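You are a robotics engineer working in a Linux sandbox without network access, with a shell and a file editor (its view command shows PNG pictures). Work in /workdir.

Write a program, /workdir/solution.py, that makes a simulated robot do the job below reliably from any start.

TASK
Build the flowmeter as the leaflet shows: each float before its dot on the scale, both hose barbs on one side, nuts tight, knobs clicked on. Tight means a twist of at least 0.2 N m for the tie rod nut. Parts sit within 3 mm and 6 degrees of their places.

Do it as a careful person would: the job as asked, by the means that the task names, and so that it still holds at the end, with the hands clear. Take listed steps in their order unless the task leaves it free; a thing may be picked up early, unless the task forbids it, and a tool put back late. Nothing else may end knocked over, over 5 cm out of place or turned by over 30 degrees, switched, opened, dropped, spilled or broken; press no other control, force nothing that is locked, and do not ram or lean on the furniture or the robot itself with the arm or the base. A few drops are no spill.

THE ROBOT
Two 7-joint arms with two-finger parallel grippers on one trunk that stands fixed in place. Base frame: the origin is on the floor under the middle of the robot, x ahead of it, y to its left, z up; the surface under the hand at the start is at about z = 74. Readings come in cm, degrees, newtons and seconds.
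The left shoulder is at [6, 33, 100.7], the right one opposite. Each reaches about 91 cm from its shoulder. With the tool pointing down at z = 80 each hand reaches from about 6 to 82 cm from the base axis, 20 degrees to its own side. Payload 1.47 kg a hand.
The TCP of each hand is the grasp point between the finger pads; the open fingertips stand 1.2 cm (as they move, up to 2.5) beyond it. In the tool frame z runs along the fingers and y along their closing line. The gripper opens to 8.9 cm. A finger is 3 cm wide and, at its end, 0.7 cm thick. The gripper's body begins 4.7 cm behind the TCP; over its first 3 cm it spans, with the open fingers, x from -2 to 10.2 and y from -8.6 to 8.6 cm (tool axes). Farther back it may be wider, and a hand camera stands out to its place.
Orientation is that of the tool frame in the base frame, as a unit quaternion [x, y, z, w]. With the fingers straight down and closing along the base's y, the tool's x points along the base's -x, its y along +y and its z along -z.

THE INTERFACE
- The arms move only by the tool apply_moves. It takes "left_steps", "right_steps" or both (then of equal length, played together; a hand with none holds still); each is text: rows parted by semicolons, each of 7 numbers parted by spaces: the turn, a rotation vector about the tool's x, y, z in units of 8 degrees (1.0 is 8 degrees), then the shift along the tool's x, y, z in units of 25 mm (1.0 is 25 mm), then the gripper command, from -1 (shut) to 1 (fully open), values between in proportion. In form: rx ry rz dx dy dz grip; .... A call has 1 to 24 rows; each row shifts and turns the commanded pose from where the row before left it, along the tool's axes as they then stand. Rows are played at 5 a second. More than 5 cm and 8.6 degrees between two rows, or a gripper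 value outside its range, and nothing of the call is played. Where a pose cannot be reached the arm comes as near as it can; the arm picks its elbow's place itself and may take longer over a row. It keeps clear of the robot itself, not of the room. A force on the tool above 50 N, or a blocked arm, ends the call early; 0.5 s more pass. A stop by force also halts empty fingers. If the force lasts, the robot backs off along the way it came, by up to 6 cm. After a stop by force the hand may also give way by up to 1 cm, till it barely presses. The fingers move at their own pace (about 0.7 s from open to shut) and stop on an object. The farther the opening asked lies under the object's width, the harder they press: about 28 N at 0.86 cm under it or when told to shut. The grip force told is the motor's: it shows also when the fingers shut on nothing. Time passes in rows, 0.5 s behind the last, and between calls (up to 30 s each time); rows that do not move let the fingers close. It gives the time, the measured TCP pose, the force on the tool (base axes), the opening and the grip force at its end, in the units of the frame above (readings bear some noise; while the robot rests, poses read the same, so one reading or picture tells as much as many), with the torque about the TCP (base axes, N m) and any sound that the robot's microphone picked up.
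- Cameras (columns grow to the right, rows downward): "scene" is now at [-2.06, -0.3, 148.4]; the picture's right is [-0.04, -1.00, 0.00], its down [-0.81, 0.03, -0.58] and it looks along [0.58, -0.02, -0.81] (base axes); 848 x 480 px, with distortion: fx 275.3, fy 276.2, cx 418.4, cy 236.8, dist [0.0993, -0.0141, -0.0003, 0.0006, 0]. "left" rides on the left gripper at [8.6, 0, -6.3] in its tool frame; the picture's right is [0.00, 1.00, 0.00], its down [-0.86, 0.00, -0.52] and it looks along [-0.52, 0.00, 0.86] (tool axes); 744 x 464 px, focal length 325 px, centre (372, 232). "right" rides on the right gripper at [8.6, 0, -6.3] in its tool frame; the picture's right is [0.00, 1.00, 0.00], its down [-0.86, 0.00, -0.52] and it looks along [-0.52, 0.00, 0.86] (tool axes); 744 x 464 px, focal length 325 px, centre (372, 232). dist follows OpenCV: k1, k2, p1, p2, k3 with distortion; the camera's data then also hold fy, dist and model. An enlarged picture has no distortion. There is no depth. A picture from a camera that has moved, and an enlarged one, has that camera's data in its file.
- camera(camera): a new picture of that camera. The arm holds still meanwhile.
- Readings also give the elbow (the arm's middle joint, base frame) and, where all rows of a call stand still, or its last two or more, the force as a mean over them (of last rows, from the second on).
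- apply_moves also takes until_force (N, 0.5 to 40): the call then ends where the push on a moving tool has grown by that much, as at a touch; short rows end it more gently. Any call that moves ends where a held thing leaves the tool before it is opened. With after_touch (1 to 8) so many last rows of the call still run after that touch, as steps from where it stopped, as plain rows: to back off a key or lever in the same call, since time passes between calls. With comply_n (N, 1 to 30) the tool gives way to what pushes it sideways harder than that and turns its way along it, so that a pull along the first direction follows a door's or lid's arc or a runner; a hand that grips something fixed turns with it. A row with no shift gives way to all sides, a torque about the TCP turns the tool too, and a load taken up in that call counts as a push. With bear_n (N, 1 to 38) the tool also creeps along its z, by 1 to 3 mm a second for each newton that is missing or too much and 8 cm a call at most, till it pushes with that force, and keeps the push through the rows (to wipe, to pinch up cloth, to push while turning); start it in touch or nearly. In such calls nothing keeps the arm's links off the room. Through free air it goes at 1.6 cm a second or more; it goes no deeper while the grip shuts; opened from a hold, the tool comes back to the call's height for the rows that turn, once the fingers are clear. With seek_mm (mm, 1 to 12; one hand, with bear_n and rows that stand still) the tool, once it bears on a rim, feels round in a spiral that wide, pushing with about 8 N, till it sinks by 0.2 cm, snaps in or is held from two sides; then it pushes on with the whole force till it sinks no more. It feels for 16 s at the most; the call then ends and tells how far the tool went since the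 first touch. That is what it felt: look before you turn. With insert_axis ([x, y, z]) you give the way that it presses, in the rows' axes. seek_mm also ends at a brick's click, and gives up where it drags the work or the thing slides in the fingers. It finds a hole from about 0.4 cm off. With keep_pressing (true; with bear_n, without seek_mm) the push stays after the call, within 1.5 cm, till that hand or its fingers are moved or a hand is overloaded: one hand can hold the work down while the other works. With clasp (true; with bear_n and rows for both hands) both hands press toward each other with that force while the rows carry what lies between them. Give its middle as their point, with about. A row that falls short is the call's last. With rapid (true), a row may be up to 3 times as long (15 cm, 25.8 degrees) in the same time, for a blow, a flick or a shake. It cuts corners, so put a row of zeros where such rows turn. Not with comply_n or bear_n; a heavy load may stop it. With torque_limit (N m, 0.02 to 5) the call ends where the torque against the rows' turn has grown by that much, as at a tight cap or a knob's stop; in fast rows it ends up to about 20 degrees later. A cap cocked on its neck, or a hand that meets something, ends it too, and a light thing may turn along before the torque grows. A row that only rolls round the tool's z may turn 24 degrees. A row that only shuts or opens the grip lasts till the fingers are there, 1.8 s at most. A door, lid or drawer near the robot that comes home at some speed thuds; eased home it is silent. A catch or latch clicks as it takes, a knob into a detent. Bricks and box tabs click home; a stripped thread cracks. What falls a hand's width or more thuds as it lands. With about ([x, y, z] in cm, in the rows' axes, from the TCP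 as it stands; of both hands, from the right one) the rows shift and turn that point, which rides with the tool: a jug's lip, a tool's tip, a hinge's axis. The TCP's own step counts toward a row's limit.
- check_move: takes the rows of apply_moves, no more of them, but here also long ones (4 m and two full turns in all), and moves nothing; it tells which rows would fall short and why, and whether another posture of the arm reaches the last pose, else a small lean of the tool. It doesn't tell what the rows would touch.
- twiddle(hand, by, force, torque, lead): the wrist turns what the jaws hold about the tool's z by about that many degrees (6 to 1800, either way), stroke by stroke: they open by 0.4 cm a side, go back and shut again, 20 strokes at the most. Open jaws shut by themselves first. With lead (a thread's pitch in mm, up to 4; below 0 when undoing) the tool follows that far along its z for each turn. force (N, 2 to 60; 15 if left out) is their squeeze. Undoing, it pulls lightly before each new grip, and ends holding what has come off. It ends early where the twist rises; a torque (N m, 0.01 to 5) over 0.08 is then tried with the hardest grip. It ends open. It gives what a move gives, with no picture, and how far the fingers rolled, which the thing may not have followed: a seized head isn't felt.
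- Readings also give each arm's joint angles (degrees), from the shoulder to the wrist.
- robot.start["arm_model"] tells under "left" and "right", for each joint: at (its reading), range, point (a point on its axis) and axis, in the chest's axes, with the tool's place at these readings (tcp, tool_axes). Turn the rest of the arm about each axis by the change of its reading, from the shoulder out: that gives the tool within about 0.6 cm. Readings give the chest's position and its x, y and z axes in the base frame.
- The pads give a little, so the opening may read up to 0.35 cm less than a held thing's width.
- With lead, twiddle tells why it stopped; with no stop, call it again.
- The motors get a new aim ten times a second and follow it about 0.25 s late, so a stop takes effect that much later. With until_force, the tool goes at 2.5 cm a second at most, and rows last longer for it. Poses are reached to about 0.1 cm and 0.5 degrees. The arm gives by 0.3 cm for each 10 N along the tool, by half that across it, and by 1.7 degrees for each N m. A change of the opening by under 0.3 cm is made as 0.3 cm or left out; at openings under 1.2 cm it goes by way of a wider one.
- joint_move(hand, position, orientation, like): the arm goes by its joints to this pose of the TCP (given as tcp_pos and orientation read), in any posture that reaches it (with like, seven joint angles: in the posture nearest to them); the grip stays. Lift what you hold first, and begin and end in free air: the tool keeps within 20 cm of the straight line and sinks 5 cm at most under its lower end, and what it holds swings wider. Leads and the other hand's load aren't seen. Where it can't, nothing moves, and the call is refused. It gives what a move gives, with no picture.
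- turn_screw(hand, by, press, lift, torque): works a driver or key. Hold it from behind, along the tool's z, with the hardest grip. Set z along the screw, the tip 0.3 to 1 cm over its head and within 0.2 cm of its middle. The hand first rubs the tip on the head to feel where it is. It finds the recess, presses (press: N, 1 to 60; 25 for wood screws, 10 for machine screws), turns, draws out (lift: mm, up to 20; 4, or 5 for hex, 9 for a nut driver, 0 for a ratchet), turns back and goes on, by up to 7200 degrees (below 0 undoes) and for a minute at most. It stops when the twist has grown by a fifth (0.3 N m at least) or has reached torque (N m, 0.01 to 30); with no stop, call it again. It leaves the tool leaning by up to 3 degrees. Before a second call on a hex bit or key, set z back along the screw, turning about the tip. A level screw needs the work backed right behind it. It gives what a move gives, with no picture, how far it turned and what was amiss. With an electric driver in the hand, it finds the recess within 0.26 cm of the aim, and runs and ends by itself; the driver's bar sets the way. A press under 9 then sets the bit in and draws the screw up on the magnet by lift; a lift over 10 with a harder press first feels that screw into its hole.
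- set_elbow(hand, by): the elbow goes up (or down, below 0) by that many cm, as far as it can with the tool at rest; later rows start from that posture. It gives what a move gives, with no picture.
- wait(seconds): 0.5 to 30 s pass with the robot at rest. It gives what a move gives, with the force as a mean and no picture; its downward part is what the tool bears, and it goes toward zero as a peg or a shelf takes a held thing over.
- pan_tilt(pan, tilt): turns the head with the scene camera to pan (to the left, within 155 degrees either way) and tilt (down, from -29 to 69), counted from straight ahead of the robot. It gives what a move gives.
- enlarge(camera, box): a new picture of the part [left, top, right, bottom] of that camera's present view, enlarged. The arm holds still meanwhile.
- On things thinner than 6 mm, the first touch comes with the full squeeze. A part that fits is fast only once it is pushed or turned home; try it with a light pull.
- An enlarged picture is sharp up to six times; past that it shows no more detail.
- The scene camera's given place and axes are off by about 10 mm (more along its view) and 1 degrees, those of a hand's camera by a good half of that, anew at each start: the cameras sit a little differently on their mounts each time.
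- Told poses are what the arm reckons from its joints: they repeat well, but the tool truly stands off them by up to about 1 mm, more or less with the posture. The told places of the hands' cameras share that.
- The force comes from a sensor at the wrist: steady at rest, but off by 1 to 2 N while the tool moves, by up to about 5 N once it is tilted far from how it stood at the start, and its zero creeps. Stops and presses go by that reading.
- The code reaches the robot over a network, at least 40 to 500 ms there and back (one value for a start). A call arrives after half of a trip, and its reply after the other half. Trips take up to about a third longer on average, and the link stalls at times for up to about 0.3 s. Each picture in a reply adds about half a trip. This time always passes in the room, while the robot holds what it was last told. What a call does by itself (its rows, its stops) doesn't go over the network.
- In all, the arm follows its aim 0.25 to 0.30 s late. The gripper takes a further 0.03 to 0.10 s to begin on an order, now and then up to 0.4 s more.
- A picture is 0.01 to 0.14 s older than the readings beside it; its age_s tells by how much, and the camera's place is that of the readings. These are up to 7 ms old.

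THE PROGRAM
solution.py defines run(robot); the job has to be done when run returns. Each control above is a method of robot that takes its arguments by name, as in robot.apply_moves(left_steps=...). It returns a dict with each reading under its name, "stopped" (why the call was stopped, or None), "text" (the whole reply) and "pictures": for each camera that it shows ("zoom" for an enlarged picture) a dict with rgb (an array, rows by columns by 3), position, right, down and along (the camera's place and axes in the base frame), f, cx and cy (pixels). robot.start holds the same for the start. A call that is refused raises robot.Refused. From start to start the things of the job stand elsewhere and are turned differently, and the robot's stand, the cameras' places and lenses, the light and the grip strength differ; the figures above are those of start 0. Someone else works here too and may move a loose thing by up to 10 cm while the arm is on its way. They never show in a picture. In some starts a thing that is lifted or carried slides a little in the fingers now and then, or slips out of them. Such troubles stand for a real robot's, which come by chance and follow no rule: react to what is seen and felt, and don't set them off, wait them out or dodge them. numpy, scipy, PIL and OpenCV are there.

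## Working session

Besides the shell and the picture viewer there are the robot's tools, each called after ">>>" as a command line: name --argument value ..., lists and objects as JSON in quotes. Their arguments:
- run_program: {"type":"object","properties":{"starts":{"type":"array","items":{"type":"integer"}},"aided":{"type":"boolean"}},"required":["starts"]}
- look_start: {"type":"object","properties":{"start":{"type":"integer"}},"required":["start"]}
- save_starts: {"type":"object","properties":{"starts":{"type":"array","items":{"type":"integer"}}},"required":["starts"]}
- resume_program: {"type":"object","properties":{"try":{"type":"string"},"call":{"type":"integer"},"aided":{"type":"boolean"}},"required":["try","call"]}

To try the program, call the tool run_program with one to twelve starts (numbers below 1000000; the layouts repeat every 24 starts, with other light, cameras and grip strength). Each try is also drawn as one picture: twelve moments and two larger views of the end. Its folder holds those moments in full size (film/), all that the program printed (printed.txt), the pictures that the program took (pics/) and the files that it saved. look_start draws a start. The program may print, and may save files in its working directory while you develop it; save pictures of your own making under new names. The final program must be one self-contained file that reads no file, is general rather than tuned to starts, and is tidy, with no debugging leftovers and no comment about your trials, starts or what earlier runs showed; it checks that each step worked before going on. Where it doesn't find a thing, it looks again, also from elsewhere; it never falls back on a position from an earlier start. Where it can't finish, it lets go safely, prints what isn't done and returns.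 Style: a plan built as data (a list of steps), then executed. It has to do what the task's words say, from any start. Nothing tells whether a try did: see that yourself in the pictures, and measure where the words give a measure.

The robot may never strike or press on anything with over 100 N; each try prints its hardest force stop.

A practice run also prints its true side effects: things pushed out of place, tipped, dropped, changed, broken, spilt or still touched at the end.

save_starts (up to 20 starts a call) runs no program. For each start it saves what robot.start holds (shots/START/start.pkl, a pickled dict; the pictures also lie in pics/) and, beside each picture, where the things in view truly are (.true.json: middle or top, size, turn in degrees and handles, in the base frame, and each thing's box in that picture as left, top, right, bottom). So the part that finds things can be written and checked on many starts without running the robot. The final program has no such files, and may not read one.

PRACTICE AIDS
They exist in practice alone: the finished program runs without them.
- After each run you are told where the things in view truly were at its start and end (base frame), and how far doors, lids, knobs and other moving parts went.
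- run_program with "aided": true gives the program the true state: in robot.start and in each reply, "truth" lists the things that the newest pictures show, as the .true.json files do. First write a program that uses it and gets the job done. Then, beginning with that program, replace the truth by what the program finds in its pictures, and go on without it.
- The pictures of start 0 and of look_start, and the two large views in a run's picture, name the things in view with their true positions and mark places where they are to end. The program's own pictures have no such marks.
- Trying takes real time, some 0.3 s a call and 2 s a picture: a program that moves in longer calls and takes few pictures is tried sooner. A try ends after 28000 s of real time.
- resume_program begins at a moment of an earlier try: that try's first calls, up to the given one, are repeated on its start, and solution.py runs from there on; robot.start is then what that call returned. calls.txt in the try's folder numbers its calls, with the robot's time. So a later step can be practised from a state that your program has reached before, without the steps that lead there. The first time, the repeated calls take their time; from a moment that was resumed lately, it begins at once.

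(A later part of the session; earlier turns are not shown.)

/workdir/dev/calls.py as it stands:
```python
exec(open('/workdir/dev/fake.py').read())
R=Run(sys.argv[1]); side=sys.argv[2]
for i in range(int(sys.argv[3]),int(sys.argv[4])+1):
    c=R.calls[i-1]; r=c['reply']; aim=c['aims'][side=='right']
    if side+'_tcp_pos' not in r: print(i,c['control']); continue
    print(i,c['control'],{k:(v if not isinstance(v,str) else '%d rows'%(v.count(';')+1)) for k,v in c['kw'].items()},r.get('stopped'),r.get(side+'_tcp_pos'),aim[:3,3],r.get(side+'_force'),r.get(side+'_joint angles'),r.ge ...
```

>>> run_program --starts '[24,25,27,28,30,33,37,39,40,41,43,45]' --aided true

```text
start 24: the program ran to its end; ended at 1207 s after 291 calls; force stops 0; side effects: fm guard is still touched; picture: runs/033_start24/film.png
truly, at the start (base frame, cm): flowmeter base middle [53.4, -3.0, 82.2], turned 98.0 degrees; seal cup middle [51.4, 14.8, 75.1], turned 8.0 degrees; flow tube middle [55.0, 34.0, 80.7], turned -90.0 degrees; blue float middle [40.9, 15.5, 74.6], turned 176.0 degrees; float stop middle [43.8, 42.3, 74.9], turned 173.0 degrees; seal cup middle [45.4, -44.9, 75.1], turned -74.0 degrees; flow tube middle [55.0, 27.5, 80.7], turned -90.0 degrees; red float middle [66.9, 10.1, 75.1], turned 125.0 degrees; float stop middle [35.4, 19.1, 74.9], turned -151.0 degrees; seal cup middle [74.4, -32.5, 75.1], turned -170.0 degrees; flow tube middle [55.0, 21.0, 80.7], turned -90.0 degrees; gold float middle [64.9, 17.5, 75.1], turned 0.0 degrees; float stop middle [63.9, 28.5, 74.9], turned -160.0 degrees; scale plate middle [51.5, -24.0, 79.9], turned -61.0 degrees; tube guard middle [46.6, -26.7, 79.9], turned -61.0 degrees; valve block middle [40.7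, -0.5, 75.9], turned -94.0 degrees
truly, at the end (base frame, cm): flowmeter base middle [53.4, -3.0, 82.2], turned 98.0 degrees; seal cup middle [51.4, 14.8, 75.1], turned 8.0 degrees; flow tube middle [55.0, 34.0, 80.7], turned -90.0 degrees; blue float middle [40.9, 15.5, 74.6], turned 176.0 degrees; float stop middle [43.8, 42.3, 74.9], turned 173.0 degrees; seal cup middle [45.4, -44.9, 75.1], turned -74.0 degrees; flow tube middle [55.0, 27.5, 80.7], turned -90.0 degrees; red float middle [66.9, 10.1, 75.1], turned 125.0 degrees; float stop middle [35.4, 19.1, 74.9], turned -151.0 degrees; seal cup middle [74.4, -32.5, 75.1], turned -170.0 degrees; flow tube middle [55.0, 21.0, 80.7], turned -90.0 degrees; gold float middle [64.9, 17.5, 75.1], turned 0.0 degrees; float stop middle [63.9, 28.5, 74.9], turned -160.0 degrees; scale plate middle [56.2, -3.0, 81.5], turned -82.0 degrees; tube guard middle [77.3, -47.6, 74.2], turned 158.0 degrees; valve block middle [40.2, -0.4, 75.9], turned -97.0 degrees
[17 42s] DROP tube guard share 0.55 at [44.88 -8.04  2.19] in base [-3.32  9.25  2.19]
[19 48s] tube guard: the held thing left the tool
[31 107s] tube guard: there was no way to take the tube guard as it lay
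[47 184s] tube guard: there was no way to take the tube guard as it lay
[67 282s] tube guard: there was no way to take the tube guard as it lay
[85 371s] tube guard: there was no way to take the tube guard as it lay
[102 462s] tube guard: there was no way to take the tube guard as it lay
[121 601s] tube guard: there was no way to take the tube guard as it lay
[137 684s] tube guard: there was no way to take the tube guard as it lay
[183 821s] RESULT tube guard True
[189 836s] scale plate: the fingers did not close on the scale plate
[206 906s] scale plate: there was no way to take the scale plate as it lay
[223 984s] scale plate: there was no way to take the scale plate as it lay
[237 1050s] scale plate: there was no way to take the scale plate as it lay
[291 1207s]     arm.back_off()
    ~~~~~~~~~~~~^^
  File "solution.py", line 2154, in back_off
    self.rise(perch - self.aim[2, 3])
    ~~~~~~~~~^^^^^^^^^^^^^^^^^^^^^^^^
  File "solution.py", line 2148, in rise
    self.follow([shift(z=height) @ self.aim], step=0.6)
    ~~~~~~~~~~~^^^^^^^^^^^^^^^^^^^^^^^^^^^^^^^^^^^^^^^^
  File "solution.py", line 3141, in _drop_follow
    return _follow(self, *legs, step=step)
  File "solution.py", line 2139, in follow
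    stopped = self.play(targets)
  File "solution.py", line 2114, in play
    stopped = self.link.call("apply_moves", **{f"{self.side}_steps": ";".join(rows)}, **options)["stopped"]
              ~~~~~~~~~~~~~~^^^^^^^^^^^^^^^^^^^^^^^^^^^^^^^^^^^^^^^^^^^^^^^^^^^^^^^^^^^^^^^^^^^^
  File "solution.py", line 3191, in _cap
    if len(_REC) > 290: raise RuntimeError('call cap')
                        ^^^^^^^^^^^^^^^^^^^^^^^^^^^^^^
RuntimeError: call cap

[291 1207s] END cpu 512

start 25: the program ran to its end; ended at 964 s after 291 calls; force stops 0; side effects: fm scale is still touched; picture: runs/033_start25/film.png
truly, at the start (base frame, cm): flowmeter base middle [52.0, -4.1, 82.2], turned 120.0 degrees; seal cup middle [29.8, -0.3, 75.1], turned 110.0 degrees; flow tube middle [47.7, 30.5, 80.7], turned -88.0 degrees; blue float middle [30.7, 5.2, 75.1], turned 44.0 degrees; float stop middle [54.3, 38.5, 74.9], turned -81.0 degrees; seal cup middle [33.5, -19.3, 75.1], turned -90.0 degrees; flow tube middle [48.0, 24.0, 80.7], turned -88.0 degrees; red float middle [63.6, 11.3, 75.1], turned 13.0 degrees; float stop middle [63.7, 34.7, 74.9], turned -66.0 degrees; seal cup middle [43.8, -49.6, 75.1], turned -35.0 degrees; flow tube middle [48.2, 17.5, 80.7], turned -88.0 degrees; gold float middle [41.2, 12.0, 75.1], turned 167.0 degrees; float stop middle [31.0, -6.8, 74.9], turned -148.0 degrees; scale plate middle [52.0, -26.7, 79.9], turned -78.0 degrees; tube guard middle [46.5, -27.9, 79.9], turned -78.0 degrees; valve block middle [37.4, -2.5, 75.9], turned 83.0 degrees
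truly, at the end (base frame, cm): flowmeter base middle [52.0, -4.1, 82.2], turned 120.0 degrees; seal cup middle [29.8, -0.3, 75.1], turned 110.0 degrees; flow tube middle [47.7, 30.5, 80.7], turned -88.0 degrees; blue float middle [30.7, 5.2, 75.1], turned 44.0 degrees; float stop middle [54.3, 38.5, 74.9], turned -81.0 degrees; seal cup middle [59.6, -21.0, 75.1], turned -105.0 degrees; flow tube middle [48.0, 24.0, 80.7], turned -88.0 degrees; red float middle [63.6, 11.3, 75.1], turned 13.0 degrees; float stop middle [63.7, 34.7, 74.9], turned -66.0 degrees; seal cup middle [43.8, -49.6, 75.1], turned -35.0 degrees; flow tube middle [48.2, 17.5, 80.7], turned -88.0 degrees; gold float middle [41.2, 12.0, 75.1], turned 167.0 degrees; float stop middle [31.0, -6.8, 74.9], turned -148.0 degrees; scale plate middle [49.7, -6.7, 86.1], turned 120.0 degrees; tube guard middle [54.6, -3.3, 81.5], turned 120.0 degrees; valve block middle [57.9, -51.8, 75.9], turned 30.0 degrees
[27 77s] SWING tube guard 10.0 0.73
[62 148s] RESULT tube guard True
[70 170s] DROP scale plate share 0.83 at [45.53 -8.83  1.51] in base [-0.4   8.    1.63]
[72 177s] scale plate: the held thing left the tool
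[97 271s] scale plate: there was no way to take the scale plate as it lay
[117 369s] scale plate: there was no way to take the scale plate as it lay
[133 457s] scale plate: the valve block is not where it was
[253 847s] scale plate: the scale plate has not come to the table's edge
[291 964s] e "solution.py", line 2661, in touch
    hold_corner(side, PLATE_PLAY, 0.55 * np.sign(goal.seat.place[1]), height)
    ~~~~~~~~~~~^^^^^^^^^^^^^^^^^^^^^^^^^^^^^^^^^^^^^^^^^^^^^^^^^^^^^^^^^^^^^^
  File "solution.py", line 2658, in hold_corner
    arm.settle(tilted @ inverse(held), held[:3, 3])
    ~~~~~~~~~~^^^^^^^^^^^^^^^^^^^^^^^^^^^^^^^^^^^^^
  File "solution.py", line 2163, in settle
    self.play([shift(*error[:2]) @ self.aim])
    ~~~~~~~~~^^^^^^^^^^^^^^^^^^^^^^^^^^^^^^^^
  File "solution.py", line 2114, in play
    stopped = self.link.call("apply_moves", **{f"{self.side}_steps": ";".join(rows)}, **options)["stopped"]
              ~~~~~~~~~~~~~~^^^^^^^^^^^^^^^^^^^^^^^^^^^^^^^^^^^^^^^^^^^^^^^^^^^^^^^^^^^^^^^^^^^^
  File "solution.py", line 3191, in _cap
    if len(_REC) > 290: raise RuntimeError('call cap')
                        ^^^^^^^^^^^^^^^^^^^^^^^^^^^^^^
RuntimeError: call cap

[291 964s] END cpu 360

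start 27: the program ran to its end; ended at 288 s after 110 calls; force stops 0; side effects: none; picture: runs/033_start27/film.png
truly, at the start (base frame, cm): flowmeter base middle [53.6, 1.3, 82.2], turned -90.0 degrees; seal cup middle [25.0, 11.7, 75.1], turned -153.0 degrees; flow tube middle [49.9, 38.9, 80.7], turned -81.0 degrees; blue float middle [36.0, 12.1, 75.1], turned 35.0 degrees; float stop middle [40.8, 3.0, 74.9], turned 118.0 degrees; seal cup middle [73.9, -17.9, 75.1], turned -105.0 degrees; flow tube middle [50.9, 32.4, 80.7], turned -81.0 degrees; red float middle [25.3, 17.9, 75.1], turned -150.0 degrees; float stop middle [44.7, 7.6, 74.9], turned -24.0 degrees; seal cup middle [40.4, -36.7, 75.1], turned -82.0 degrees; flow tube middle [51.9, 26.0, 80.7], turned -81.0 degrees; gold float middle [31.0, 10.4, 75.1], turned -89.0 degrees; float stop middle [30.8, 14.5, 74.9], turned -33.0 degrees; scale plate middle [55.8, -21.2, 79.9], turned -84.0 degrees; tube guard middle [50.2, -21.8, 79.9], turned -84.0 degrees; valve block middle [35.3, -5.1, 75.9], turned -178.0 degrees
truly, at the end (base frame, cm): flowmeter base middle [53.6, 1.3, 82.2], turned -90.0 degrees; seal cup middle [25.0, 11.7, 75.1], turned -153.0 degrees; flow tube middle [49.9, 38.9, 80.7], turned -81.0 degrees; blue float middle [36.0, 12.1, 75.1], turned 35.0 degrees; float stop middle [40.8, 3.0, 74.9], turned 118.0 degrees; seal cup middle [73.9, -17.9, 75.1], turned -105.0 degrees; flow tube middle [50.9, 32.4, 80.7], turned -81.0 degrees; red float middle [25.3, 17.9, 75.1], turned -150.0 degrees; float stop middle [44.7, 7.6, 74.9], turned -24.0 degrees; seal cup middle [40.4, -36.7, 75.1], turned -82.0 degrees; flow tube middle [51.9, 26.0, 80.7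], turned -81.0 degrees; gold float middle [31.0, 10.4, 75.1], turned -89.0 degrees; float stop middle [30.8, 14.5, 74.9], turned -33.0 degrees; scale plate middle [56.4, 1.7, 81.5], turned -90.0 degrees; tube guard middle [51.0, 1.9, 81.5], turned -90.0 degrees; valve block middle [35.3, -5.1, 75.9], turned -178.0 degrees
[35 98s] SWING tube guard -11.5 0.54
[67 167s] RESULT tube guard True
[74 182s] DROP scale plate share 0.52 at [57.87 -8.3   4.98] in base [10.13  4.29  5.11]
[76 186s] scale plate: the held thing left the tool
[110 286s] RESULT scale plate True
[110 286s] The flowmeter is built.
[110 286s] END cpu 81

start 28: the program ran to its end; ended at 433 s after 141 calls; force stops 0; side effects: none; picture: runs/033_start28/film.png
truly, at the start (base frame, cm): flowmeter base middle [67.8, 7.9, 82.2], turned -119.0 degrees; seal cup middle [79.0, -22.9, 75.1], turned 155.0 degrees; flow tube middle [62.1, 39.6, 80.7], turned -91.0 degrees; blue float middle [52.7, 16.2, 75.1], turned 87.0 degrees; float stop middle [74.7, 24.2, 74.9], turned -64.0 degrees; seal cup middle [47.2, -32.4, 75.1], turned 153.0 degrees; flow tube middle [61.9, 33.1, 80.7], turned -91.0 degrees; red float middle [53.0, 21.5, 75.1], turned -157.0 degrees; float stop middle [83.6, 22.0, 74.9], turned -168.0 degrees; seal cup middle [72.5, -39.4, 75.1], turned 87.0 degrees; flow tube middle [61.8, 26.6, 80.7], turned -91.0 degrees; gold float middle [46.3, 20.0, 75.1], turned 138.0 degrees; float stop middle [59.1, 52.6, 74.9], turned -125.0 degrees; scale plate middle [69.8, -14.1, 79.9], turned -56.0 degrees; tube guard middle [65.2, -17.2, 79.9], turned -56.0 degrees; valve block middle [48.0, 5.2, 75.9], turned -88.0 degrees
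truly, at the end (base frame, cm): flowmeter base middle [55.5, 6.3, 82.2], turned -166.0 degrees; seal cup middle [79.0, -22.9, 75.1], turned 155.0 degrees; blue float middle [52.7, 16.2, 75.1], turned 87.0 degrees; float stop middle [74.7, 24.2, 74.9], turned -64.0 degrees; seal cup middle [47.2, -32.4, 75.1], turned 153.0 degrees; red float middle [53.0, 21.5, 75.1], turned -157.0 degrees; float stop middle [83.6, 22.0, 74.9], turned -168.0 degrees; seal cup middle [72.5, -39.4, 75.1], turned 87.0 degrees; flow tube middle [61.8, 26.6, 80.7], turned -91.0 degrees; gold float middle [46.3, 20.0, 75.1], turned 138.0 degrees; scale plate middle [69.8, -14.1, 79.9], turned -56.0 degrees; tube guard middle [54.4, -8.9, 75.1], turned -119.0 degrees; tie rod nut middle [57.5, -12.1, 74.7], turned 93.0 degrees; tie rod nut middle [81.0, -4.9, 74.7], turned 51.0 degrees; valve knob middle [61.4, -7.7, 74.9], turned -102.0 degrees; valve knob middle [58.6, -31.8, 74.9], turned -125.0 degrees
[62 136s] DROP tube guard share 0.42 at [52.06 -2.54  2.96] in base [5.96 7.69 3.02]
[64 142s] tube guard: the held thing left the tool
[76 193s] tube guard: there was no way to take the tube guard as it lay
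[95 275s] tube guard: there was no way to take the tube guard as it lay
[141 432s] tube guard: there is no free way for the hand
[141 432s] tube guard: there is no free way for the hand
[141 432s] tube guard: there is no free way for the hand
[141 432s] tube guard: there is no free way for the hand
[141 432s] tube guard: there is no free way for the hand
[141 432s] tube guard: there is no free way for the hand
[141 432s] tube guard: there is no free way for the hand
[141 432s] tube guard: there is no free way for the hand
[141 432s] tube guard: there is no free way for the hand
[141 432s] RESULT tube guard False
[141 432s] scale plate: there is no free way for the hand
[141 432s] scale plate: there is no free way for the hand
[141 432s] scale plate: there is no free way for the hand
[141 432s] scale plate: there is no free way for the hand
[141 432s] scale plate: there is no free way for the hand
[141 432s] scale plate: there is no free way for the hand
[141 432s] scale plate: there is no free way for the hand
[141 432s] scale plate: there is no free way for the hand
[141 432s] scale plate: there is no free way for the hand
[141 432s] scale plate: there is no free way for the hand
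[141 432s] scale plate: there is no free way for the hand
[141 432s] scale plate: there is no free way for the hand
[141 432s] RESULT scale plate False
[141 432s] The flowmeter is built.
[141 432s] END cpu 188

start 30: the program ran to its end; ended at 923 s after 285 calls; force stops 0; side effects: none; picture: runs/033_start30/film.png
truly, at the start (base frame, cm): flowmeter base middle [50.9, -9.1, 82.2], turned 113.0 degrees; seal cup middle [28.5, -36.6, 75.1], turned 168.0 degrees; flow tube middle [45.3, 22.5, 80.7], turned -90.0 degrees; blue float middle [24.1, 24.3, 75.1], turned -139.0 degrees; float stop middle [30.6, -0.3, 74.9], turned -135.0 degrees; seal cup middle [47.6, -40.5, 75.1], turned -94.0 degrees; flow tube middle [45.3, 16.0, 80.7], turned -90.0 degrees; red float middle [23.1, 7.2, 75.1], turned 45.0 degrees; float stop middle [59.3, 7.6, 74.9], turned 92.0 degrees; seal cup middle [54.3, -41.9, 75.1], turned -13.0 degrees; flow tube middle [45.3, 9.5, 80.7], turned -90.0 degrees; gold float middle [56.9, 16.0, 75.1], turned 88.0 degrees; float stop middle [61.0, 31.2, 74.9], turned -32.0 degrees; scale plate middle [54.6, -29.8, 79.9], turned -82.0 degrees; tube guard middle [49.0, -30.5, 79.9], turned -82.0 degrees; valve block middle [26.9, -18.5, 75.9], turned -83.0 degrees
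truly, at the end (base frame, cm): flowmeter base middle [50.9, -9.1, 82.2], turned 113.0 degrees; seal cup middle [28.5, -36.6, 75.1], turned 168.0 degrees; flow tube middle [45.3, 22.5, 80.7], turned -90.0 degrees; blue float middle [24.1, 24.3, 75.1], turned -139.0 degrees; float stop middle [30.6, -0.3, 74.9], turned -135.0 degrees; seal cup middle [47.6, -40.5, 75.1], turned -94.0 degrees; flow tube middle [45.3, 16.0, 80.7], turned -90.0 degrees; red float middle [23.1, 7.2, 75.1], turned 45.0 degrees; float stop middle [59.3, 7.6, 74.9], turned 92.0 degrees; seal cup middle [54.3, -41.9, 75.1], turned -13.0 degrees; flow tube middle [45.3, 9.5, 80.7], turned -90.0 degrees; gold float middle [56.9, 16.0, 75.1], turned 88.0 degrees; float stop middle [61.0, 31.2, 74.9], turned -32.0 degrees; scale plate middle [48.6, -10.7, 81.5], turned 113.0 degrees; tube guard middle [53.6, -8.6, 81.5], turned 113.0 degrees; valve block middle [26.9, -18.5, 75.9], turned -83.0 degrees
[34 95s] DROP tube guard share 0.53 at [ 43.2  -15.41   2.75] in base [-2.38  9.69  2.75]
[36 101s] tube guard: the held thing left the tool
[61 195s] tube guard: there was no way to take the tube guard as it lay
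[77 271s] tube guard: there was no way to take the tube guard as it lay
[92 361s] tube guard: there was no way to take the tube guard as it lay
[107 437s] tube guard: there was no way to take the tube guard as it lay
[255 854s] RESULT tube guard True
[267 880s] SWING scale plate -12.9 0.32
[285 921s] RESULT scale plate True
[285 921s] The flowmeter is built.
[285 921s] END cpu 278

start 33: the program ran to its end; ended at 880 s after 291 calls; force stops 0; side effects: fm scale is still touched; picture: runs/033_start33/film.png
truly, at the start (base frame, cm): flowmeter base middle [63.7, -11.9, 82.2], turned 89.0 degrees; seal cup middle [58.3, -34.1, 75.1], turned 65.0 degrees; flow tube middle [65.0, 24.0, 80.7], turned -90.0 degrees; blue float middle [71.0, 2.9, 75.1], turned -59.0 degrees; float stop middle [63.7, 32.9, 74.9], turned -88.0 degrees; seal cup middle [51.1, -6.6, 75.1], turned -157.0 degrees; flow tube middle [65.0, 17.5, 80.7], turned -90.0 degrees; red float middle [43.6, 14.4, 75.1], turned 14.0 degrees; float stop middle [76.2, -4.2, 74.9], turned -76.0 degrees; seal cup middle [57.6, -48.5, 75.1], turned 164.0 degrees; flow tube middle [65.0, 11.0, 80.7], turned -90.0 degrees; gold float middle [61.7, 5.6, 75.1], turned -125.0 degrees; float stop middle [53.9, 32.8, 74.9], turned 155.0 degrees; scale plate middle [75.0, -32.7, 79.9], turned -70.0 degrees; tube guard middle [69.8, -34.6, 79.9], turned -70.0 degrees; valve block middle [44.9, -16.1, 75.9], turned -95.0 degrees
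truly, at the end (base frame, cm): flowmeter base middle [58.8, -11.4, 82.2], turned 108.0 degrees; seal cup middle [59.6, -42.8, 75.1], turned 107.0 degrees; flow tube middle [65.0, 24.0, 80.7], turned -90.0 degrees; blue float middle [71.0, 2.9, 75.1], turned -59.0 degrees; float stop middle [63.7, 32.9, 74.9], turned -88.0 degrees; seal cup middle [50.5, -58.5, 75.1], turned 138.0 degrees; flow tube middle [65.0, 17.5, 80.7], turned -90.0 degrees; red float middle [43.6, 14.4, 75.1], turned 14.0 degrees; float stop middle [76.2, -4.2, 74.9], turned -76.0 degrees; seal cup middle [57.6, -48.5, 75.1], turned 164.0 degrees; flow tube middle [65.0, 11.0, 80.7], turned -90.0 degrees; gold float middle [61.7, 5.6, 75.1], turned -125.0 degrees; float stop middle [53.9, 32.8, 74.9], turned 155.0 degrees; scale plate middle [55.6, -11.9, 84.4], turned 107.0 degrees; tube guard middle [74.1, -19.8, 74.2], turned 159.0 degrees; valve block middle [56.0, -54.0, 75.9], turned 150.0 degrees
[57 117s] DROP tube guard share 0.89 at [ 61.53 -11.2   10.99] in base [-0.01 -2.71 11.08]
[59 124s] tube guard: the held thing left the tool
[82 225s] tube guard: there was no way to take the tube guard as it lay
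[164 435s] tube guard: a pose is out of reach
[210 585s] tube guard: the tube guard has not come to the table's edge
[236 697s] tube guard: the tube guard has not come to the table's edge
[264 816s] tube guard: the tube guard has not come to the table's edge
[264 816s] RESULT tube guard False
[278 849s] SWING scale plate 11.7 0.02
[291 880s] py", line 3181, in _swung_lead_in
    return _lead_in(self, arm, goal, target)
  File "solution.py", line 2669, in lead_in
    arm.rise(0.5)
    ~~~~~~~~^^^^^
  File "solution.py", line 2148, in rise
    self.follow([shift(z=height) @ self.aim], step=0.6)
    ~~~~~~~~~~~^^^^^^^^^^^^^^^^^^^^^^^^^^^^^^^^^^^^^^^^
  File "solution.py", line 3141, in _drop_follow
    return _follow(self, *legs, step=step)
  File "solution.py", line 2139, in follow
    stopped = self.play(targets)
  File "solution.py", line 2114, in play
    stopped = self.link.call("apply_moves", **{f"{self.side}_steps": ";".join(rows)}, **options)["stopped"]
              ~~~~~~~~~~~~~~^^^^^^^^^^^^^^^^^^^^^^^^^^^^^^^^^^^^^^^^^^^^^^^^^^^^^^^^^^^^^^^^^^^^
  File "solution.py", line 3191, in _cap
    if len(_REC) > 290: raise RuntimeError('call cap')
                        ^^^^^^^^^^^^^^^^^^^^^^^^^^^^^^
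RuntimeError: call cap

[291 880s] END cpu 300

start 37: the program ran to its end; ended at 472 s after 187 calls; force stops 0; side effects: none; picture: runs/033_start37/film.png
truly, at the start (base frame, cm): flowmeter base middle [58.6, -5.0, 82.2], turned -161.0 degrees; seal cup middle [56.2, -44.6, 75.1], turned -54.0 degrees; flow tube middle [55.2, 29.7, 80.7], turned -95.0 degrees; blue float middle [67.0, 8.6, 75.1], turned -75.0 degrees; float stop middle [40.1, 37.2, 74.9], turned 133.0 degrees; seal cup middle [48.3, -19.5, 75.1], turned -168.0 degrees; flow tube middle [54.7, 23.2, 80.7], turned -95.0 degrees; red float middle [34.2, 29.1, 75.1], turned 60.0 degrees; float stop middle [72.4, 7.8, 74.9], turned -120.0 degrees; seal cup middle [34.8, -31.0, 75.1], turned 84.0 degrees; flow tube middle [54.1, 16.7, 80.7], turned -95.0 degrees; gold float middle [69.6, 22.7, 75.1], turned 116.0 degrees; float stop middle [68.7, 32.6, 74.9], turned 92.0 degrees; scale plate middle [68.3, -27.8, 79.9], turned -120.0 degrees; tube guard middle [63.5, -24.9, 79.9], turned -120.0 degrees; valve block middle [36.1, 0.5, 75.9], turned 88.0 degrees
truly, at the end (base frame, cm): flowmeter base middle [53.4, -6.6, 82.2], turned -159.0 degrees; seal cup middle [56.2, -44.6, 75.1], turned -54.0 degrees; flow tube middle [55.2, 29.7, 80.7], turned -95.0 degrees; blue float middle [67.0, 8.6, 75.1], turned -75.0 degrees; float stop middle [40.1, 37.2, 74.9], turned 133.0 degrees; seal cup middle [48.3, -19.5, 75.1], turned -168.0 degrees; flow tube middle [54.7, 23.2, 80.7], turned -95.0 degrees; red float middle [34.2, 29.1, 75.1], turned 60.0 degrees; float stop middle [72.4, 7.8, 74.9], turned -120.0 degrees; seal cup middle [34.8, -31.0, 75.1], turned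 84.0 degrees; flow tube middle [54.1, 16.7, 80.7], turned -95.0 degrees; gold float middle [69.6, 22.7, 75.1], turned 116.0 degrees; float stop middle [68.7, 32.6, 74.9], turned 92.0 degrees; scale plate middle [54.7, -8.9, 81.5], turned -159.0 degrees; tube guard middle [52.8, -4.0, 81.5], turned -159.0 degrees; valve block middle [36.1, 0.5, 75.9], turned 88.0 degrees
[24 64s] DROP tube guard share 0.80 at [52.67 -3.89 11.57] in base [ 0.05 -2.73 11.66]
[26 71s] tube guard: the held thing left the tool
[79 217s] RESULT tube guard True
[92 252s] SWING scale plate 6.9 0.12
[187 470s] RESULT scale plate True
[187 470s] The flowmeter is built.
[187 470s] END cpu 77

start 39: the program ran to its end; ended at 815 s after 250 calls; force stops 0; side effects: none; picture: runs/033_start39/film.png
truly, at the start (base frame, cm): flowmeter base middle [35.4, -3.1, 82.2], turned 166.0 degrees; seal cup middle [29.8, -33.6, 75.1], turned -131.0 degrees; flow tube middle [45.0, 24.0, 80.7], turned -90.0 degrees; blue float middle [26.1, 28.7, 75.1], turned 9.0 degrees; float stop middle [59.7, 18.6, 74.9], turned -34.0 degrees; seal cup middle [24.2, -45.6, 75.1], turned -123.0 degrees; flow tube middle [45.0, 17.5, 80.7], turned -90.0 degrees; red float middle [54.7, 9.0, 75.1], turned -136.0 degrees; float stop middle [53.5, 33.0, 74.9], turned -86.0 degrees; seal cup middle [47.5, -14.9, 75.1], turned -89.0 degrees; flow tube middle [45.0, 11.0, 80.7], turned -90.0 degrees; gold float middle [59.2, 24.0, 75.1], turned 4.0 degrees; float stop middle [24.2, 10.0, 74.9], turned -22.0 degrees; scale plate middle [53.7, -40.0, 79.9], turned -120.0 degrees; tube guard middle [48.9, -37.1, 79.9], turned -120.0 degrees; valve block middle [56.3, -11.5, 75.9], turned -106.0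 degrees
truly, at the end (base frame, cm): flowmeter base middle [35.4, -3.1, 82.2], turned 166.0 degrees; seal cup middle [29.8, -33.6, 75.1], turned -131.0 degrees; flow tube middle [45.0, 24.0, 80.7], turned -90.0 degrees; blue float middle [26.1, 28.7, 75.1], turned 9.0 degrees; float stop middle [59.7, 18.6, 74.9], turned -34.0 degrees; seal cup middle [24.2, -45.6, 75.1], turned -123.0 degrees; flow tube middle [45.0, 17.5, 80.7], turned -90.0 degrees; red float middle [58.9, 8.6, 75.1], turned -125.0 degrees; float stop middle [53.5, 33.0, 74.9], turned -86.0 degrees; seal cup middle [47.5, -14.9, 75.1], turned -89.0 degrees; flow tube middle [45.0, 11.1, 80.7], turned -87.0 degrees; gold float middle [59.2, 24.0, 75.1], turned 4.0 degrees; float stop middle [24.2, 10.0, 74.9], turned -22.0 degrees; scale plate middle [35.3, -5.8, 81.5], turned 166.0 degrees; tube guard middle [36.6, -0.6, 81.5], turned 166.0 degrees; valve block middle [37.2, -21.0, 75.9], turned 150.0 degrees
[26 69s] DROP tube guard share 0.79 at [36.95 -1.49 14.67] in base [-0.33 -1.87 14.67]
[28 76s] tube guard: the held thing left the tool
[57 211s] tube guard: there was no way to take the tube guard as it lay
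[74 292s] tube guard: there was no way to take the tube guard as it lay
[92 378s] tube guard: there was no way to take the tube guard as it lay
[217 744s] RESULT tube guard True
[228 770s] SWING scale plate 13.1 0.45
[250 814s] RESULT scale plate True
[250 814s] The flowmeter is built.
[250 814s] END cpu 255

start 40: the program ran to its end; ended at 543 s after 194 calls; force stops 0; side effects: none; picture: runs/033_start40/film.png
truly, at the start (base frame, cm): flowmeter base middle [49.7, -42.0, 82.2], turned -127.0 degrees; seal cup middle [30.1, -79.0, 75.1], turned 90.0 degrees; flow tube middle [80.9, -18.6, 80.7], turned -135.0 degrees; blue float middle [35.6, -35.3, 75.1], turned -148.0 degrees; float stop middle [63.3, -6.1, 74.9], turned 167.0 degrees; seal cup middle [14.5, -62.6, 75.1], turned 47.0 degrees; flow tube middle [76.3, -23.2, 80.7], turned -135.0 degrees; red float middle [69.7, -41.3, 75.1], turned 53.0 degrees; float stop middle [65.1, -46.8, 74.9], turned -154.0 degrees; seal cup middle [51.4, -57.0, 75.1], turned -29.0 degrees; flow tube middle [71.7, -27.8, 80.7], turned -135.0 degrees; gold float middle [49.2, -22.9, 75.1], turned 60.0 degrees; float stop middle [55.5, -60.0, 74.9], turned -71.0 degrees; scale plate middle [34.8, -60.5, 79.9], turned -115.0 degrees; tube guard middle [29.7, -58.1, 79.9], turned -115.0 degrees; valve block middle [43.2, -34.4, 75.9], turned -135.0 degrees
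truly, at the end (base frame, cm): flowmeter base middle [49.7, -42.0, 82.2], turned -127.0 degrees; flow tube middle [80.9, -18.6, 80.7], turned -135.0 degrees; blue float middle [35.6, -35.3, 75.1], turned -148.0 degrees; float stop middle [63.3, -6.1, 74.9], turned 167.0 degrees; flow tube middle [76.3, -23.2, 80.7], turned -135.0 degrees; red float middle [69.7, -41.3, 75.1], turned 53.0 degrees; float stop middle [65.1, -46.8, 74.9], turned -154.0 degrees; seal cup middle [51.4, -57.0, 75.1], turned -29.0 degrees; flow tube middle [71.7, -27.8, 80.7], turned -135.0 degrees; gold float middle [49.2, -22.9, 75.1], turned 60.0 degrees; float stop middle [55.5, -60.0, 74.9], turned -71.0 degrees; scale plate middle [52.1, -43.3, 81.5], turned -127.0 degrees; tube guard middle [47.8, -40.1, 81.5], turned -127.0 degrees; valve block middle [43.2, -34.4, 75.9], turned -135.0 degrees; tie rod nut middle [46.5, -65.9, 74.7], turned 128.0 degrees; tie rod nut middle [29.8, -46.7, 74.7], turned 81.0 degrees
[23 56s] DROP tube guard share 0.32 at [ 30.18 -50.7    3.48] in base [ 19.1  -10.38   3.48]
[25 60s] tube guard: the held thing left the tool
[54 139s] tube guard: there was no way to take the tube guard as it lay
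[69 216s] tube guard: there was no way to take the tube guard as it lay
[86 286s] tube guard: there was no way to take the tube guard as it lay
[158 475s] RESULT tube guard True
[170 496s] SWING scale plate -10.4 1.01
[194 541s] RESULT scale plate True
[194 541s] The flowmeter is built.
[194 541s] END cpu 170

start 41: the program ran to its end; ended at 311 s after 111 calls; force stops 0; side effects: none; picture: runs/033_start41/film.png
truly, at the start (base frame, cm): flowmeter base middle [46.6, -7.8, 82.2], turned -90.0 degrees; seal cup middle [34.3, -30.9, 75.1], turned 90.0 degrees; flow tube middle [46.8, 25.4, 80.7], turned -92.0 degrees; blue float middle [42.3, 5.6, 75.1], turned -96.0 degrees; float stop middle [56.8, 32.3, 74.9], turned -76.0 degrees; seal cup middle [61.2, -14.4, 75.1], turned -47.0 degrees; flow tube middle [46.6, 18.9, 80.7], turned -92.0 degrees; red float middle [37.4, 7.0, 75.1], turned -88.0 degrees; float stop middle [27.8, 33.5, 74.9], turned 138.0 degrees; seal cup middle [46.2, -24.3, 75.1], turned -43.0 degrees; flow tube middle [46.3, 12.4, 80.7], turned -92.0 degrees; gold float middle [34.7, 41.0, 75.1], turned 11.0 degrees; float stop middle [59.6, -3.0, 74.9], turned 68.0 degrees; scale plate middle [61.7, -26.0, 79.9], turned -100.0 degrees; tube guard middle [56.2, -25.0, 79.9], turned -100.0 degrees; valve block middle [34.7, -12.4, 75.9], turned 95.0 degrees
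truly, at the end (base frame, cm): flowmeter base middle [46.6, -7.8, 82.2], turned -90.0 degrees; seal cup middle [34.3, -30.9, 75.1], turned 90.0 degrees; flow tube middle [46.8, 25.4, 80.7], turned -92.0 degrees; blue float middle [42.3, 5.6, 75.1], turned -96.0 degrees; float stop middle [56.8, 32.3, 74.9], turned -76.0 degrees; seal cup middle [61.2, -14.4, 75.1], turned -47.0 degrees; flow tube middle [46.6, 18.9, 80.7], turned -92.0 degrees; red float middle [37.4, 7.0, 75.1], turned -88.0 degrees; float stop middle [27.8, 33.5, 74.9], turned 138.0 degrees; seal cup middle [46.2, -24.3, 75.1], turned -43.0 degrees; flow tube middle [46.3, 12.4, 80.7], turned -92.0 degrees; gold float middle [34.7, 41.0, 75.1], turned 11.0 degrees; float stop middle [59.6, -3.0, 74.9], turned 68.0 degrees; scale plate middle [49.4, -7.4, 81.5], turned -90.0 degrees; tube guard middle [43.9, -7.4, 81.5], turned -90.0 degrees; valve block middle [34.7, -12.4, 75.9], turned 95.0 degrees
[28 84s] DROP tube guard share 0.28 at [ 54.95 -14.34   3.87] in base [7.04 8.3  3.87]
[30 89s] tube guard: the held thing left the tool
[70 210s] RESULT tube guard True
[79 232s] SWING scale plate 6.7 0.1
[111 308s] RESULT scale plate True
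[111 308s] The flowmeter is built.
[111 308s] END cpu 70

start 43: the program ran to its end; ended at 313 s after 108 calls; force stops 0; side effects: none; picture: runs/033_start43/film.png
truly, at the start (base frame, cm): flowmeter base middle [48.5, -4.5, 82.2], turned -88.0 degrees; seal cup middle [58.8, -6.9, 75.1], turned 104.0 degrees; flow tube middle [50.0, 29.0, 80.7], turned -90.0 degrees; blue float middle [42.3, 36.0, 75.1], turned 180.0 degrees; float stop middle [65.2, 30.9, 74.9], turned -131.0 degrees; seal cup middle [29.3, -21.8, 75.1], turned 169.0 degrees; flow tube middle [50.0, 22.5, 80.7], turned -90.0 degrees; red float middle [56.8, -1.3, 75.1], turned -37.0 degrees; float stop middle [63.4, 1.4, 74.9], turned -116.0 degrees; seal cup middle [39.5, -41.8, 75.1], turned 175.0 degrees; flow tube middle [50.0, 16.0, 80.7], turned -90.0 degrees; gold float middle [42.9, 39.3, 75.1], turned -103.0 degrees; float stop middle [64.9, 16.7, 74.9], turned 31.0 degrees; scale plate middle [63.4, -30.5, 79.9], turned -80.0 degrees; tube guard middle [57.9, -31.4, 79.9], turned -80.0 degrees; valve block middle [38.2, -0.4, 75.9], turned 97.0 degrees
truly, at the end (base frame, cm): flowmeter base middle [48.5, -4.5, 82.2], turned -88.0 degrees; seal cup middle [58.8, -6.9, 75.1], turned 104.0 degrees; flow tube middle [50.0, 29.0, 80.7], turned -90.0 degrees; blue float middle [42.3, 36.0, 75.1], turned 180.0 degrees; float stop middle [65.2, 30.9, 74.9], turned -131.0 degrees; seal cup middle [29.3, -21.8, 75.1], turned 169.0 degrees; flow tube middle [50.0, 22.5, 80.7], turned -90.0 degrees; red float middle [56.8, -1.3, 75.1], turned -37.0 degrees; float stop middle [63.4, 1.4, 74.9], turned -116.0 degrees; seal cup middle [39.5, -41.8, 75.1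], turned 175.0 degrees; flow tube middle [50.0, 16.0, 80.7], turned -90.0 degrees; gold float middle [42.9, 39.3, 75.1], turned -103.0 degrees; float stop middle [64.9, 16.7, 74.9], turned 31.0 degrees; scale plate middle [51.2, -4.0, 81.5], turned -88.0 degrees; tube guard middle [45.8, -4.2, 81.5], turned -88.0 degrees; valve block middle [38.2, -0.4, 75.9], turned 97.0 degrees
[19 43s] tube guard: the tube guard has slipped out of the fingers
[39 128s] SWING tube guard 12.9 0.43
[58 170s] RESULT tube guard True
[64 185s] DROP scale plate share 0.44 at [ 55.2  -16.45   2.66] in base [12.75  6.31  2.63]
[66 190s] scale plate: the held thing left the tool
[108 311s] RESULT scale plate True
[108 311s] The flowmeter is built.
[108 311s] END cpu 108

start 45: the program ran to its end; ended at 525 s after 188 calls; force stops 0; side effects: none; picture: runs/033_start45/film.png
truly, at the start (base frame, cm): flowmeter base middle [80.3, -5.9, 82.2], turned -79.0 degrees; seal cup middle [57.6, -21.0, 75.1], turned -138.0 degrees; flow tube middle [74.1, 28.6, 80.7], turned -90.0 degrees; blue float middle [57.1, 35.1, 75.1], turned 32.0 degrees; float stop middle [54.6, 18.1, 74.9], turned 157.0 degrees; seal cup middle [59.1, -7.7, 75.1], turned 125.0 degrees; flow tube middle [74.1, 22.1, 80.7], turned -90.0 degrees; red float middle [76.3, 36.5, 75.1], turned -126.0 degrees; float stop middle [57.2, -13.1, 74.9], turned -146.0 degrees; seal cup middle [68.2, -44.7, 75.1], turned 35.0 degrees; flow tube middle [74.1, 15.6, 80.7], turned -90.0 degrees; gold float middle [80.7, 29.3, 75.1], turned 42.0 degrees; float stop middle [65.6, 34.7, 74.9], turned -22.0 degrees; scale plate middle [79.5, -29.7, 79.9], turned -98.0 degrees; tube guard middle [74.0,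 -28.9, 79.9], turned -98.0 degrees; valve block middle [60.8, 4.6, 75.9], turned 23.0 degrees
truly, at the end (base frame, cm): flowmeter base middle [63.4, -8.6, 82.2], turned -61.0 degrees; seal cup middle [57.6, -21.0, 75.1], turned -138.0 degrees; flow tube middle [74.1, 28.6, 80.7], turned -90.0 degrees; blue float middle [57.1, 35.1, 75.1], turned 32.0 degrees; float stop middle [54.6, 18.1, 74.9], turned 157.0 degrees; seal cup middle [58.8, -56.4, 75.1], turned 63.0 degrees; flow tube middle [74.1, 22.1, 80.7], turned -90.0 degrees; red float middle [76.3, 36.5, 75.1], turned -126.0 degrees; float stop middle [64.0, -39.1, 74.9], turned -177.0 degrees; seal cup middle [68.2, -44.7, 75.1], turned 35.0 degrees; flow tube middle [74.1, 15.6, 80.7], turned -90.0 degrees; gold float middle [80.7, 29.3, 75.1], turned 42.0 degrees; float stop middle [65.6, 34.7, 74.9], turned -22.0 degrees; scale plate middle [65.6, -6.9, 81.5], turned -61.0 degrees; tube guard middle [60.8, -9.4, 81.5], turned -62.0 degrees; valve block middle [65.6, 42.0, 75.9], turned 0.0 degrees
[113 310s] DROP tube guard share 0.55 at [ 58.78 -17.8    3.8 ] in base [ 6.39 -8.45  3.87]
[115 315s] tube guard: the held thing left the tool
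[156 448s] RESULT tube guard True
[167 474s] SWING scale plate -14.4 0.52
[188 523s] RESULT scale plate True
[188 523s] The flowmeter is built.
[188 523s] END cpu 111
```

```bash
cd /workdir; mkdir -p old; cp -r src old/src_033; for n in 25 27 30 37 39 40 41 43 45; do echo "--- $n"; sed -n '/SWING/,/RESULT/p' runs/033_start$n/log.txt | grep -v 'refit\|route\|stops so far' | cut -c1-110 | head -24; done
```

```text
--- 25
!! [27 77s] SWING tube guard 10.0 0.73
   [30 87s]   square [-1.4  -0.61  0.37] [-0.4 -0.3  0.4]
   [31 88s]   hangs [-0.   -0.   -0.41] rot [ 0. -0. -0.]
   [33 92s]   lead-in stopped [-1.33 -0.03 -0.41]
   [42 109s]   square [-1.36 -0.52 -0.12] [-0.1 -0.4  0.3]
   [48 121s]   square [ 1.22 -0.65  2.46] [-0.3 -0.3  0.6]
   [49 123s]   hangs [ 1.09  0.   -0.42] rot [ 0.  -6.8  0. ]
   [55 136s]   lead-in [-0.44  0.02 -0.55] 1.0 [ 0.4 -1.8 -0.6] [-0.06 -0.11 -0.01]
   [57 141s]   felt [ 0.19 -0.34  0.25] [ 0.3 -0.5  0.9]
   [62 148s] verify tube guard sup 0.63/260 [ 0.01 -0.01 -0.02] rot [ 0.1  0.  -0.2]
   [62 148s] wide tube guard sup 0.63/260 [ 0.01 -0.01 -0.02] rot [ 0.1  0.  -0.2]
!! [62 148s] RESULT tube guard True
--- 27
!! [35 98s] SWING tube guard -11.5 0.54
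   [37 105s]   square [ 1.34 -0.55  0.23] [ 0.3 -0.1  0.3]
   [38 106s]   hangs [-0.    0.   -0.22] rot [0. 0. 0.]
   [41 115s]   lead-in [-1.56  0.07 -0.46] -1.0 [ 0.4 -0.3  0.2] [0.01 0.   0.  ]
   [42 118s]   levelling stopped [-1.55  0.09 -0.25]
   [51 133s]   square [ 1.38 -0.55  0.04] [0.3 0.  0.2]
   [55 142s]   square [-1.26 -0.58  2.56] [ 0.3  0.3 -0.3]
   [56 143s]   hangs [-1.91  0.   -0.16] rot [ 0. 12.  0.]
   [60 154s]   lead-in [-0.16  0.03 -0.49] -1.0 [ 0.5 -1.5 -1.1] [-0.19  0.03 -0.02]
   [62 160s]   felt [ 0.07  0.23 -0.1 ] [-0.3 -0.5  0.6]
   [67 167s] verify tube guard sup 0.93/251 [-0.01 -0.1  -0.17] rot [-0.3 -0.1 -0.4]
!! [67 167s] RESULT tube guard True
--- 30
!! [267 880s] SWING scale plate -12.9 0.32
   [269 887s]   square [-1.31  0.54  0.68] [ 0.3 -0.1  0.2]
   [273 897s]   square [1.18 0.49 1.3 ] [ 0.2 -0.1  0.6]
   [274 899s]   hangs [-2.17 -0.    0.33] rot [-0. 14.  0.]
   [278 909s]   lead-in [-0.09  0.03 -0.63] 1.0 [ 0.9 -1.5 -0.3] [-0.1  -0.01  0.  ]
   [280 915s]   felt [ 0.05 -0.05  0.14] [-0.1 -0.7  1.3]
   [285 921s] verify scale plate sup 0.92/145 [ 0.01  0.03 -0.  ] rot [ 0.1 -0.3 -0.1]
!! [285 921s] RESULT scale plate True
--- 37
!! [92 252s] SWING scale plate 6.9 0.12
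   [97 265s]   square [-1.32  0.54 -0.48] [-0.7  0.   0.5]
   [102 276s]   square [1.18 0.56 1.98] [-1.   0.3 -0.2]
   [103 277s]   hangs [1.72 0.   0.27] rot [  0.  -11.2   0. ]
   [108 290s]   lead-in [ 0.68 -0.   -0.37] 1.0 [ 0.8  0.2 -0.1] [ 0.03 -0.18  0.01]
   [110 296s]   felt [-0.64 -0.31  0.52] [1.  0.1 1. ]
   [112 299s]   felt [-0.64 -0.3   0.51] [ 0.  -0.2  0.9]
   [119 313s]   square [-1.34  0.59  0.41] [-0.4  0.   0.6]
   [123 324s]   square [1.08 0.5  1.26] [-1.1  0.2  0.7]
   [124 326s]   hangs [-2.61  0.    0.85] rot [-0.  17.8 -0. ]
   [129 332s]   lead-in stopped [-2.6   0.03  0.26]
   [135 345s]   square [-1.29  0.51  0.39] [-0.4  0.1  0. ]
   [140 354s]   square [1.05 0.48 2.76] [-0.9  0.6 -0.4]
   [141 356s]   hangs [ 1.08  0.   -0.82] rot [ 0.  -6.5  0. ]
   [145 371s]   lead-in found no end [ 3.2 -0.  -0.6]
   [153 390s]   square [-1.37  0.48 -0.87] [-0.8  0.   0.2]
   [157 401s]   square [1.17 0.53 1.57] [-0.8  0.2 -0.8]
   [158 402s]   hangs [1.77 0.   0.69] rot [  0.  -11.5   0. ]
   [163 415s]   lead-in [ 0.72 -0.03 -0.32] 1.0 [ 0.4  1.1 -0.4] [ 0.11 -0.23 -0.02]
   [165 421s]   felt [-0.71 -0.21  0.52] [-0.1  0.   1. ]
   [172 435s]   square [-1.25  0.52  0.43] [-0.9  0.   0.2]
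   [176 445s]   square [1.03 0.52 1.14] [-1.1  0.2 -0.6]
   [177 447s]   hangs [-0.67  0.   -0.07] rot [-0.   4.2 -0. ]
   [180 457s]   lead-in [ 0.09  0.04 -0.38] 1.0 [ 0.9  0.1 -0.5] [ 0.02 -0.28  0.  ]
--- 39
!! [228 770s] SWING scale plate 13.1 0.45
   [233 779s]   square [1.28 0.54 0.74] [ 0.2 -0.6 -0.2]
   [238 790s]   square [-1.17  0.57  1.35] [ 0.5 -0.4  0.6]
   [239 791s]   hangs [ 1.08  0.   -0.27] rot [ 0.  -6.8  0. ]
   [243 803s]   lead-in [-1.07  0.04 -0.54] -1.0 [-1.  -0.1 -0.5] [ 0.09  0.24 -0.02]
   [245 808s]   felt [ 1.01 -0.27  0.17] [-1.  -0.1  0.1]
   [250 814s] verify scale plate sup 0.81/156 [-0.06  0.01  0.  ] rot [ 0.1  0.2 -0. ]
!! [250 814s] RESULT scale plate True
--- 40
!! [170 496s] SWING scale plate -10.4 1.01
   [175 506s]   square [-1.24  0.58  1.45] [ 0.1 -0.2  0. ]
   [179 515s]   square [1.34 0.58 1.9 ] [ 0.4 -0.1 -0.2]
   [180 516s]   hangs [-1.1  -0.   -0.93] rot [-0.   6.7  0. ]
   [187 530s]   lead-in [ 0.58  0.02 -0.66] 1.0 [ 1.   1.3 -0.6] [ 0.15 -0.07  0.02]
   [189 535s]   felt [-0.31 -0.53  0.05] [0.6 0.4 0.9]
   [194 541s] verify scale plate sup 0.81/147 [-0.01  0.02 -0.01] rot [0.2 0.2 0. ]
!! [194 541s] RESULT scale plate True
--- 41
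!! [79 232s] SWING scale plate 6.7 0.1
   [82 244s]   square [-1.29  0.47 -0.34] [0.3 0.2 0.8]
   [83 245s]   hangs [-0.    0.    0.34] rot [-0. -0. -0.]
   [85 250s]   lead-in stopped [-1.37 -0.02 -0.27]
   [91 264s]   square [-1.33  0.56  0.  ] [0.3 0.  0.6]
   [97 277s]   square [1.21 0.49 2.47] [0.1 0.3 0.3]
   [98 279s]   hangs [ 1.05 -0.   -0.48] rot [ 0.  -6.5 -0. ]
   [104 294s]   lead-in [ 0.15  0.01 -0.4 ] 1.0 [0.2 1.5 0.2] [0.21 0.03 0.01]
   [106 301s]   felt [ 0.03 -0.23 -0.  ] [0.4 0.6 0.9]
   [111 308s] verify scale plate sup 0.84/146 [0.07 0.04 0.06] rot [ 0.3  0.1 -0.3]
!! [111 308s] RESULT scale plate True
--- 43
!! [39 128s] SWING tube guard 12.9 0.43
   [44 140s]   square [-1.4  -0.52  0.12] [ 0.2 -0.2  0.6]
   [47 147s]   square [ 1.14 -0.6   2.62] [0.1 0.  0.5]
   [48 148s]   hangs [ 2.06  0.   -0.12] rot [  0. -13.  -0.]
   [51 158s]   lead-in [ 0.17 -0.   -0.51] 1.0 [ 0.2  1.  -0.3] [-0.02  0.03  0.01]
   [53 164s]   felt [ 0.01 -0.23 -0.  ] [0.  0.4 1. ]
   [58 170s] verify tube guard sup 0.87/256 [-0.02 -0.06 -0.06] rot [-0.3  0.1  0.4]
!! [58 170s] RESULT tube guard True
--- 45
!! [167 474s] SWING scale plate -14.4 0.52
   [171 484s]   square [-1.35  0.57  0.87] [ 0.1 -0.2  0.1]
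   [175 495s]   square [1.23 0.55 1.55] [0.1 0.3 0.2]
   [176 496s]   hangs [-2.42  0.    0.25] rot [ 0.  15.5 -0. ]
   [181 508s]   lead-in [-0.13 -0.04 -0.58] 1.0 [-0.6  1.4 -0.4] [ 0.15  0.05 -0.01]
   [183 514s]   felt [-0.09  0.03  0.13] [-0.3 -0.2  0.8]
   [188 523s] verify scale plate sup 0.90/129 [-0.   -0.04 -0.06] rot [ 0.  -0.   0.1]
!! [188 523s] RESULT scale plate True
```

```bash
cd /workdir; f(){ grep -v 'tumbled\|stops so far\|locate\|trued\|refit\|route' runs/033_start$1/log.txt | sed -n "/== $2/,/RESULT $2/p" | cut -c1-185 ; }; echo 28; f 28 'tube guard' | tail -32 | head -24;  python dev/calls.py 033_start28 right 138 141 | cut -c1-220; python dev/calls.py 033_start28 left 138 141 | cut -c1-220
```

```text
28
== tube guard  call 51  t 109 cpu 22
   [58 128s] plan right tube guard cost 1.3 lean 0/0 pick [ 66.25 -18.83  85.63] hdg 124/14 hold [ 1.9   0.   11.02] to [53.53  8.52 87.16]
   [61 134s] grip tube guard 0.39 25.6 [ 0.3 -0.1  0.3]
!! [62 136s] DROP tube guard share 0.42 at [52.06 -2.54  2.96] in base [5.96 7.69 3.02]
!! [64 142s] tube guard: the held thing left the tool
   [70 148s] trace tube guard sup 0.81/423 [46.89 -5.16 75.67] (93, -131) TRUTH [([46.8, -5.3, 76.0], 90)]
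   [72 165s] trace tube guard sup 0.81/547 [46.86 -5.23 75.6 ] (93, -131) TRUTH [([46.8, -5.3, 76.0], 90)]
   [72 165s] drag tube guard right 0.0 [46.86 -5.23 78.56] rot [ 90.  155.9  -0. ] [ 49.66 -10.07  78.56] rot [ 90.  155.9  -0. ]
!! [76 193s] tube guard: there was no way to take the tube guard as it lay
   [82 201s] trace tube guard sup 0.84/356 [49.2  -8.49 74.64] (102, -119) TRUTH [([49.0, -8.5, 75.0], 99)]
   [85 221s] trace tube guard sup 0.83/449 [49.2  -8.48 74.63] (102, -119) TRUTH [([49.0, -8.5, 75.0], 99)]
   [88 248s] drag tube guard left 0.0 [46.21 -6.93 76.76] rot [-180.    0.    0.] [51.81 -6.93 76.76] rot [-180.    0.    0.]
!! [95 275s] tube guard: there was no way to take the tube guard as it lay
   [107 307s] trace tube guard sup 0.87/259 [54.61 -9.07 74.45] (99, -119) TRUTH [([54.4, -8.9, 75.1], 100)]
   [109 327s] trace tube guard sup 0.83/356 [54.58 -9.04 74.4 ] (100, -119) TRUTH [([54.4, -8.9, 75.1], 100)]
   [134 418s] crossing 0.0 [ 63.81 -19.77  73.25]
   [140 432s] crossing 0.6362519158467178 [53.52  7.58 76.  ]
   [141 432s] drag tube guard left 0.0 [51.52 -7.82 76.64] rot [-46.6 173.9   0. ] [ 46.67 -10.62  76.64] rot [-46.6 173.9   0. ]
!! [141 432s] tube guard: there is no free way for the hand
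!! [141 432s] tube guard: there is no free way for the hand
!! [141 432s] tube guard: there is no free way for the hand
!! [141 432s] tube guard: there is no free way for the hand
!! [141 432s] tube guard: there is no free way for the hand
!! [141 432s] tube guard: there is no free way for the hand
138 apply_moves {'left_steps': '24 rows'} None [13.21, -74.08, 106.1] [ 13.17 -74.08 106.13] [0.7, 0.1, -0.1] [-23.6, -19.5, -48.0, 114.0, -14.6, 79.6, 12.9] 2.47 err [0.05 0.11]
139 apply_moves {'left_steps': '3 rows'} None [13.23, -74.07, 106.1] [ 13.17 -74.08 106.13] [0.6, 0.0, 0.0] [-23.6, -19.5, -47.9, 114.0, -14.6, 79.6, 12.9] 2.47 err [0.07 0.  ]
140 camera
141 enlarge
138 apply_moves {'left_steps': '24 rows'} None [52.73, 3.85, 95.74] [52.62   3.775 95.5  ] [0.3, 0.3, -0.1] [24.1, 49.2, 10.0, 46.1, 1.3, 113.9, 17.7] 2.47 err [0.27 0.14]
139 apply_moves {'left_steps': '3 rows'} None [52.84, 3.85, 83.84] [52.62   3.775 83.588] [0.8, 0.0, 0.3] [23.3, 50.7, 9.4, 63.0, 0.9, 95.7, 16.0] 2.47 err [0.34 0.2 ]
140 camera
141 enlarge
```

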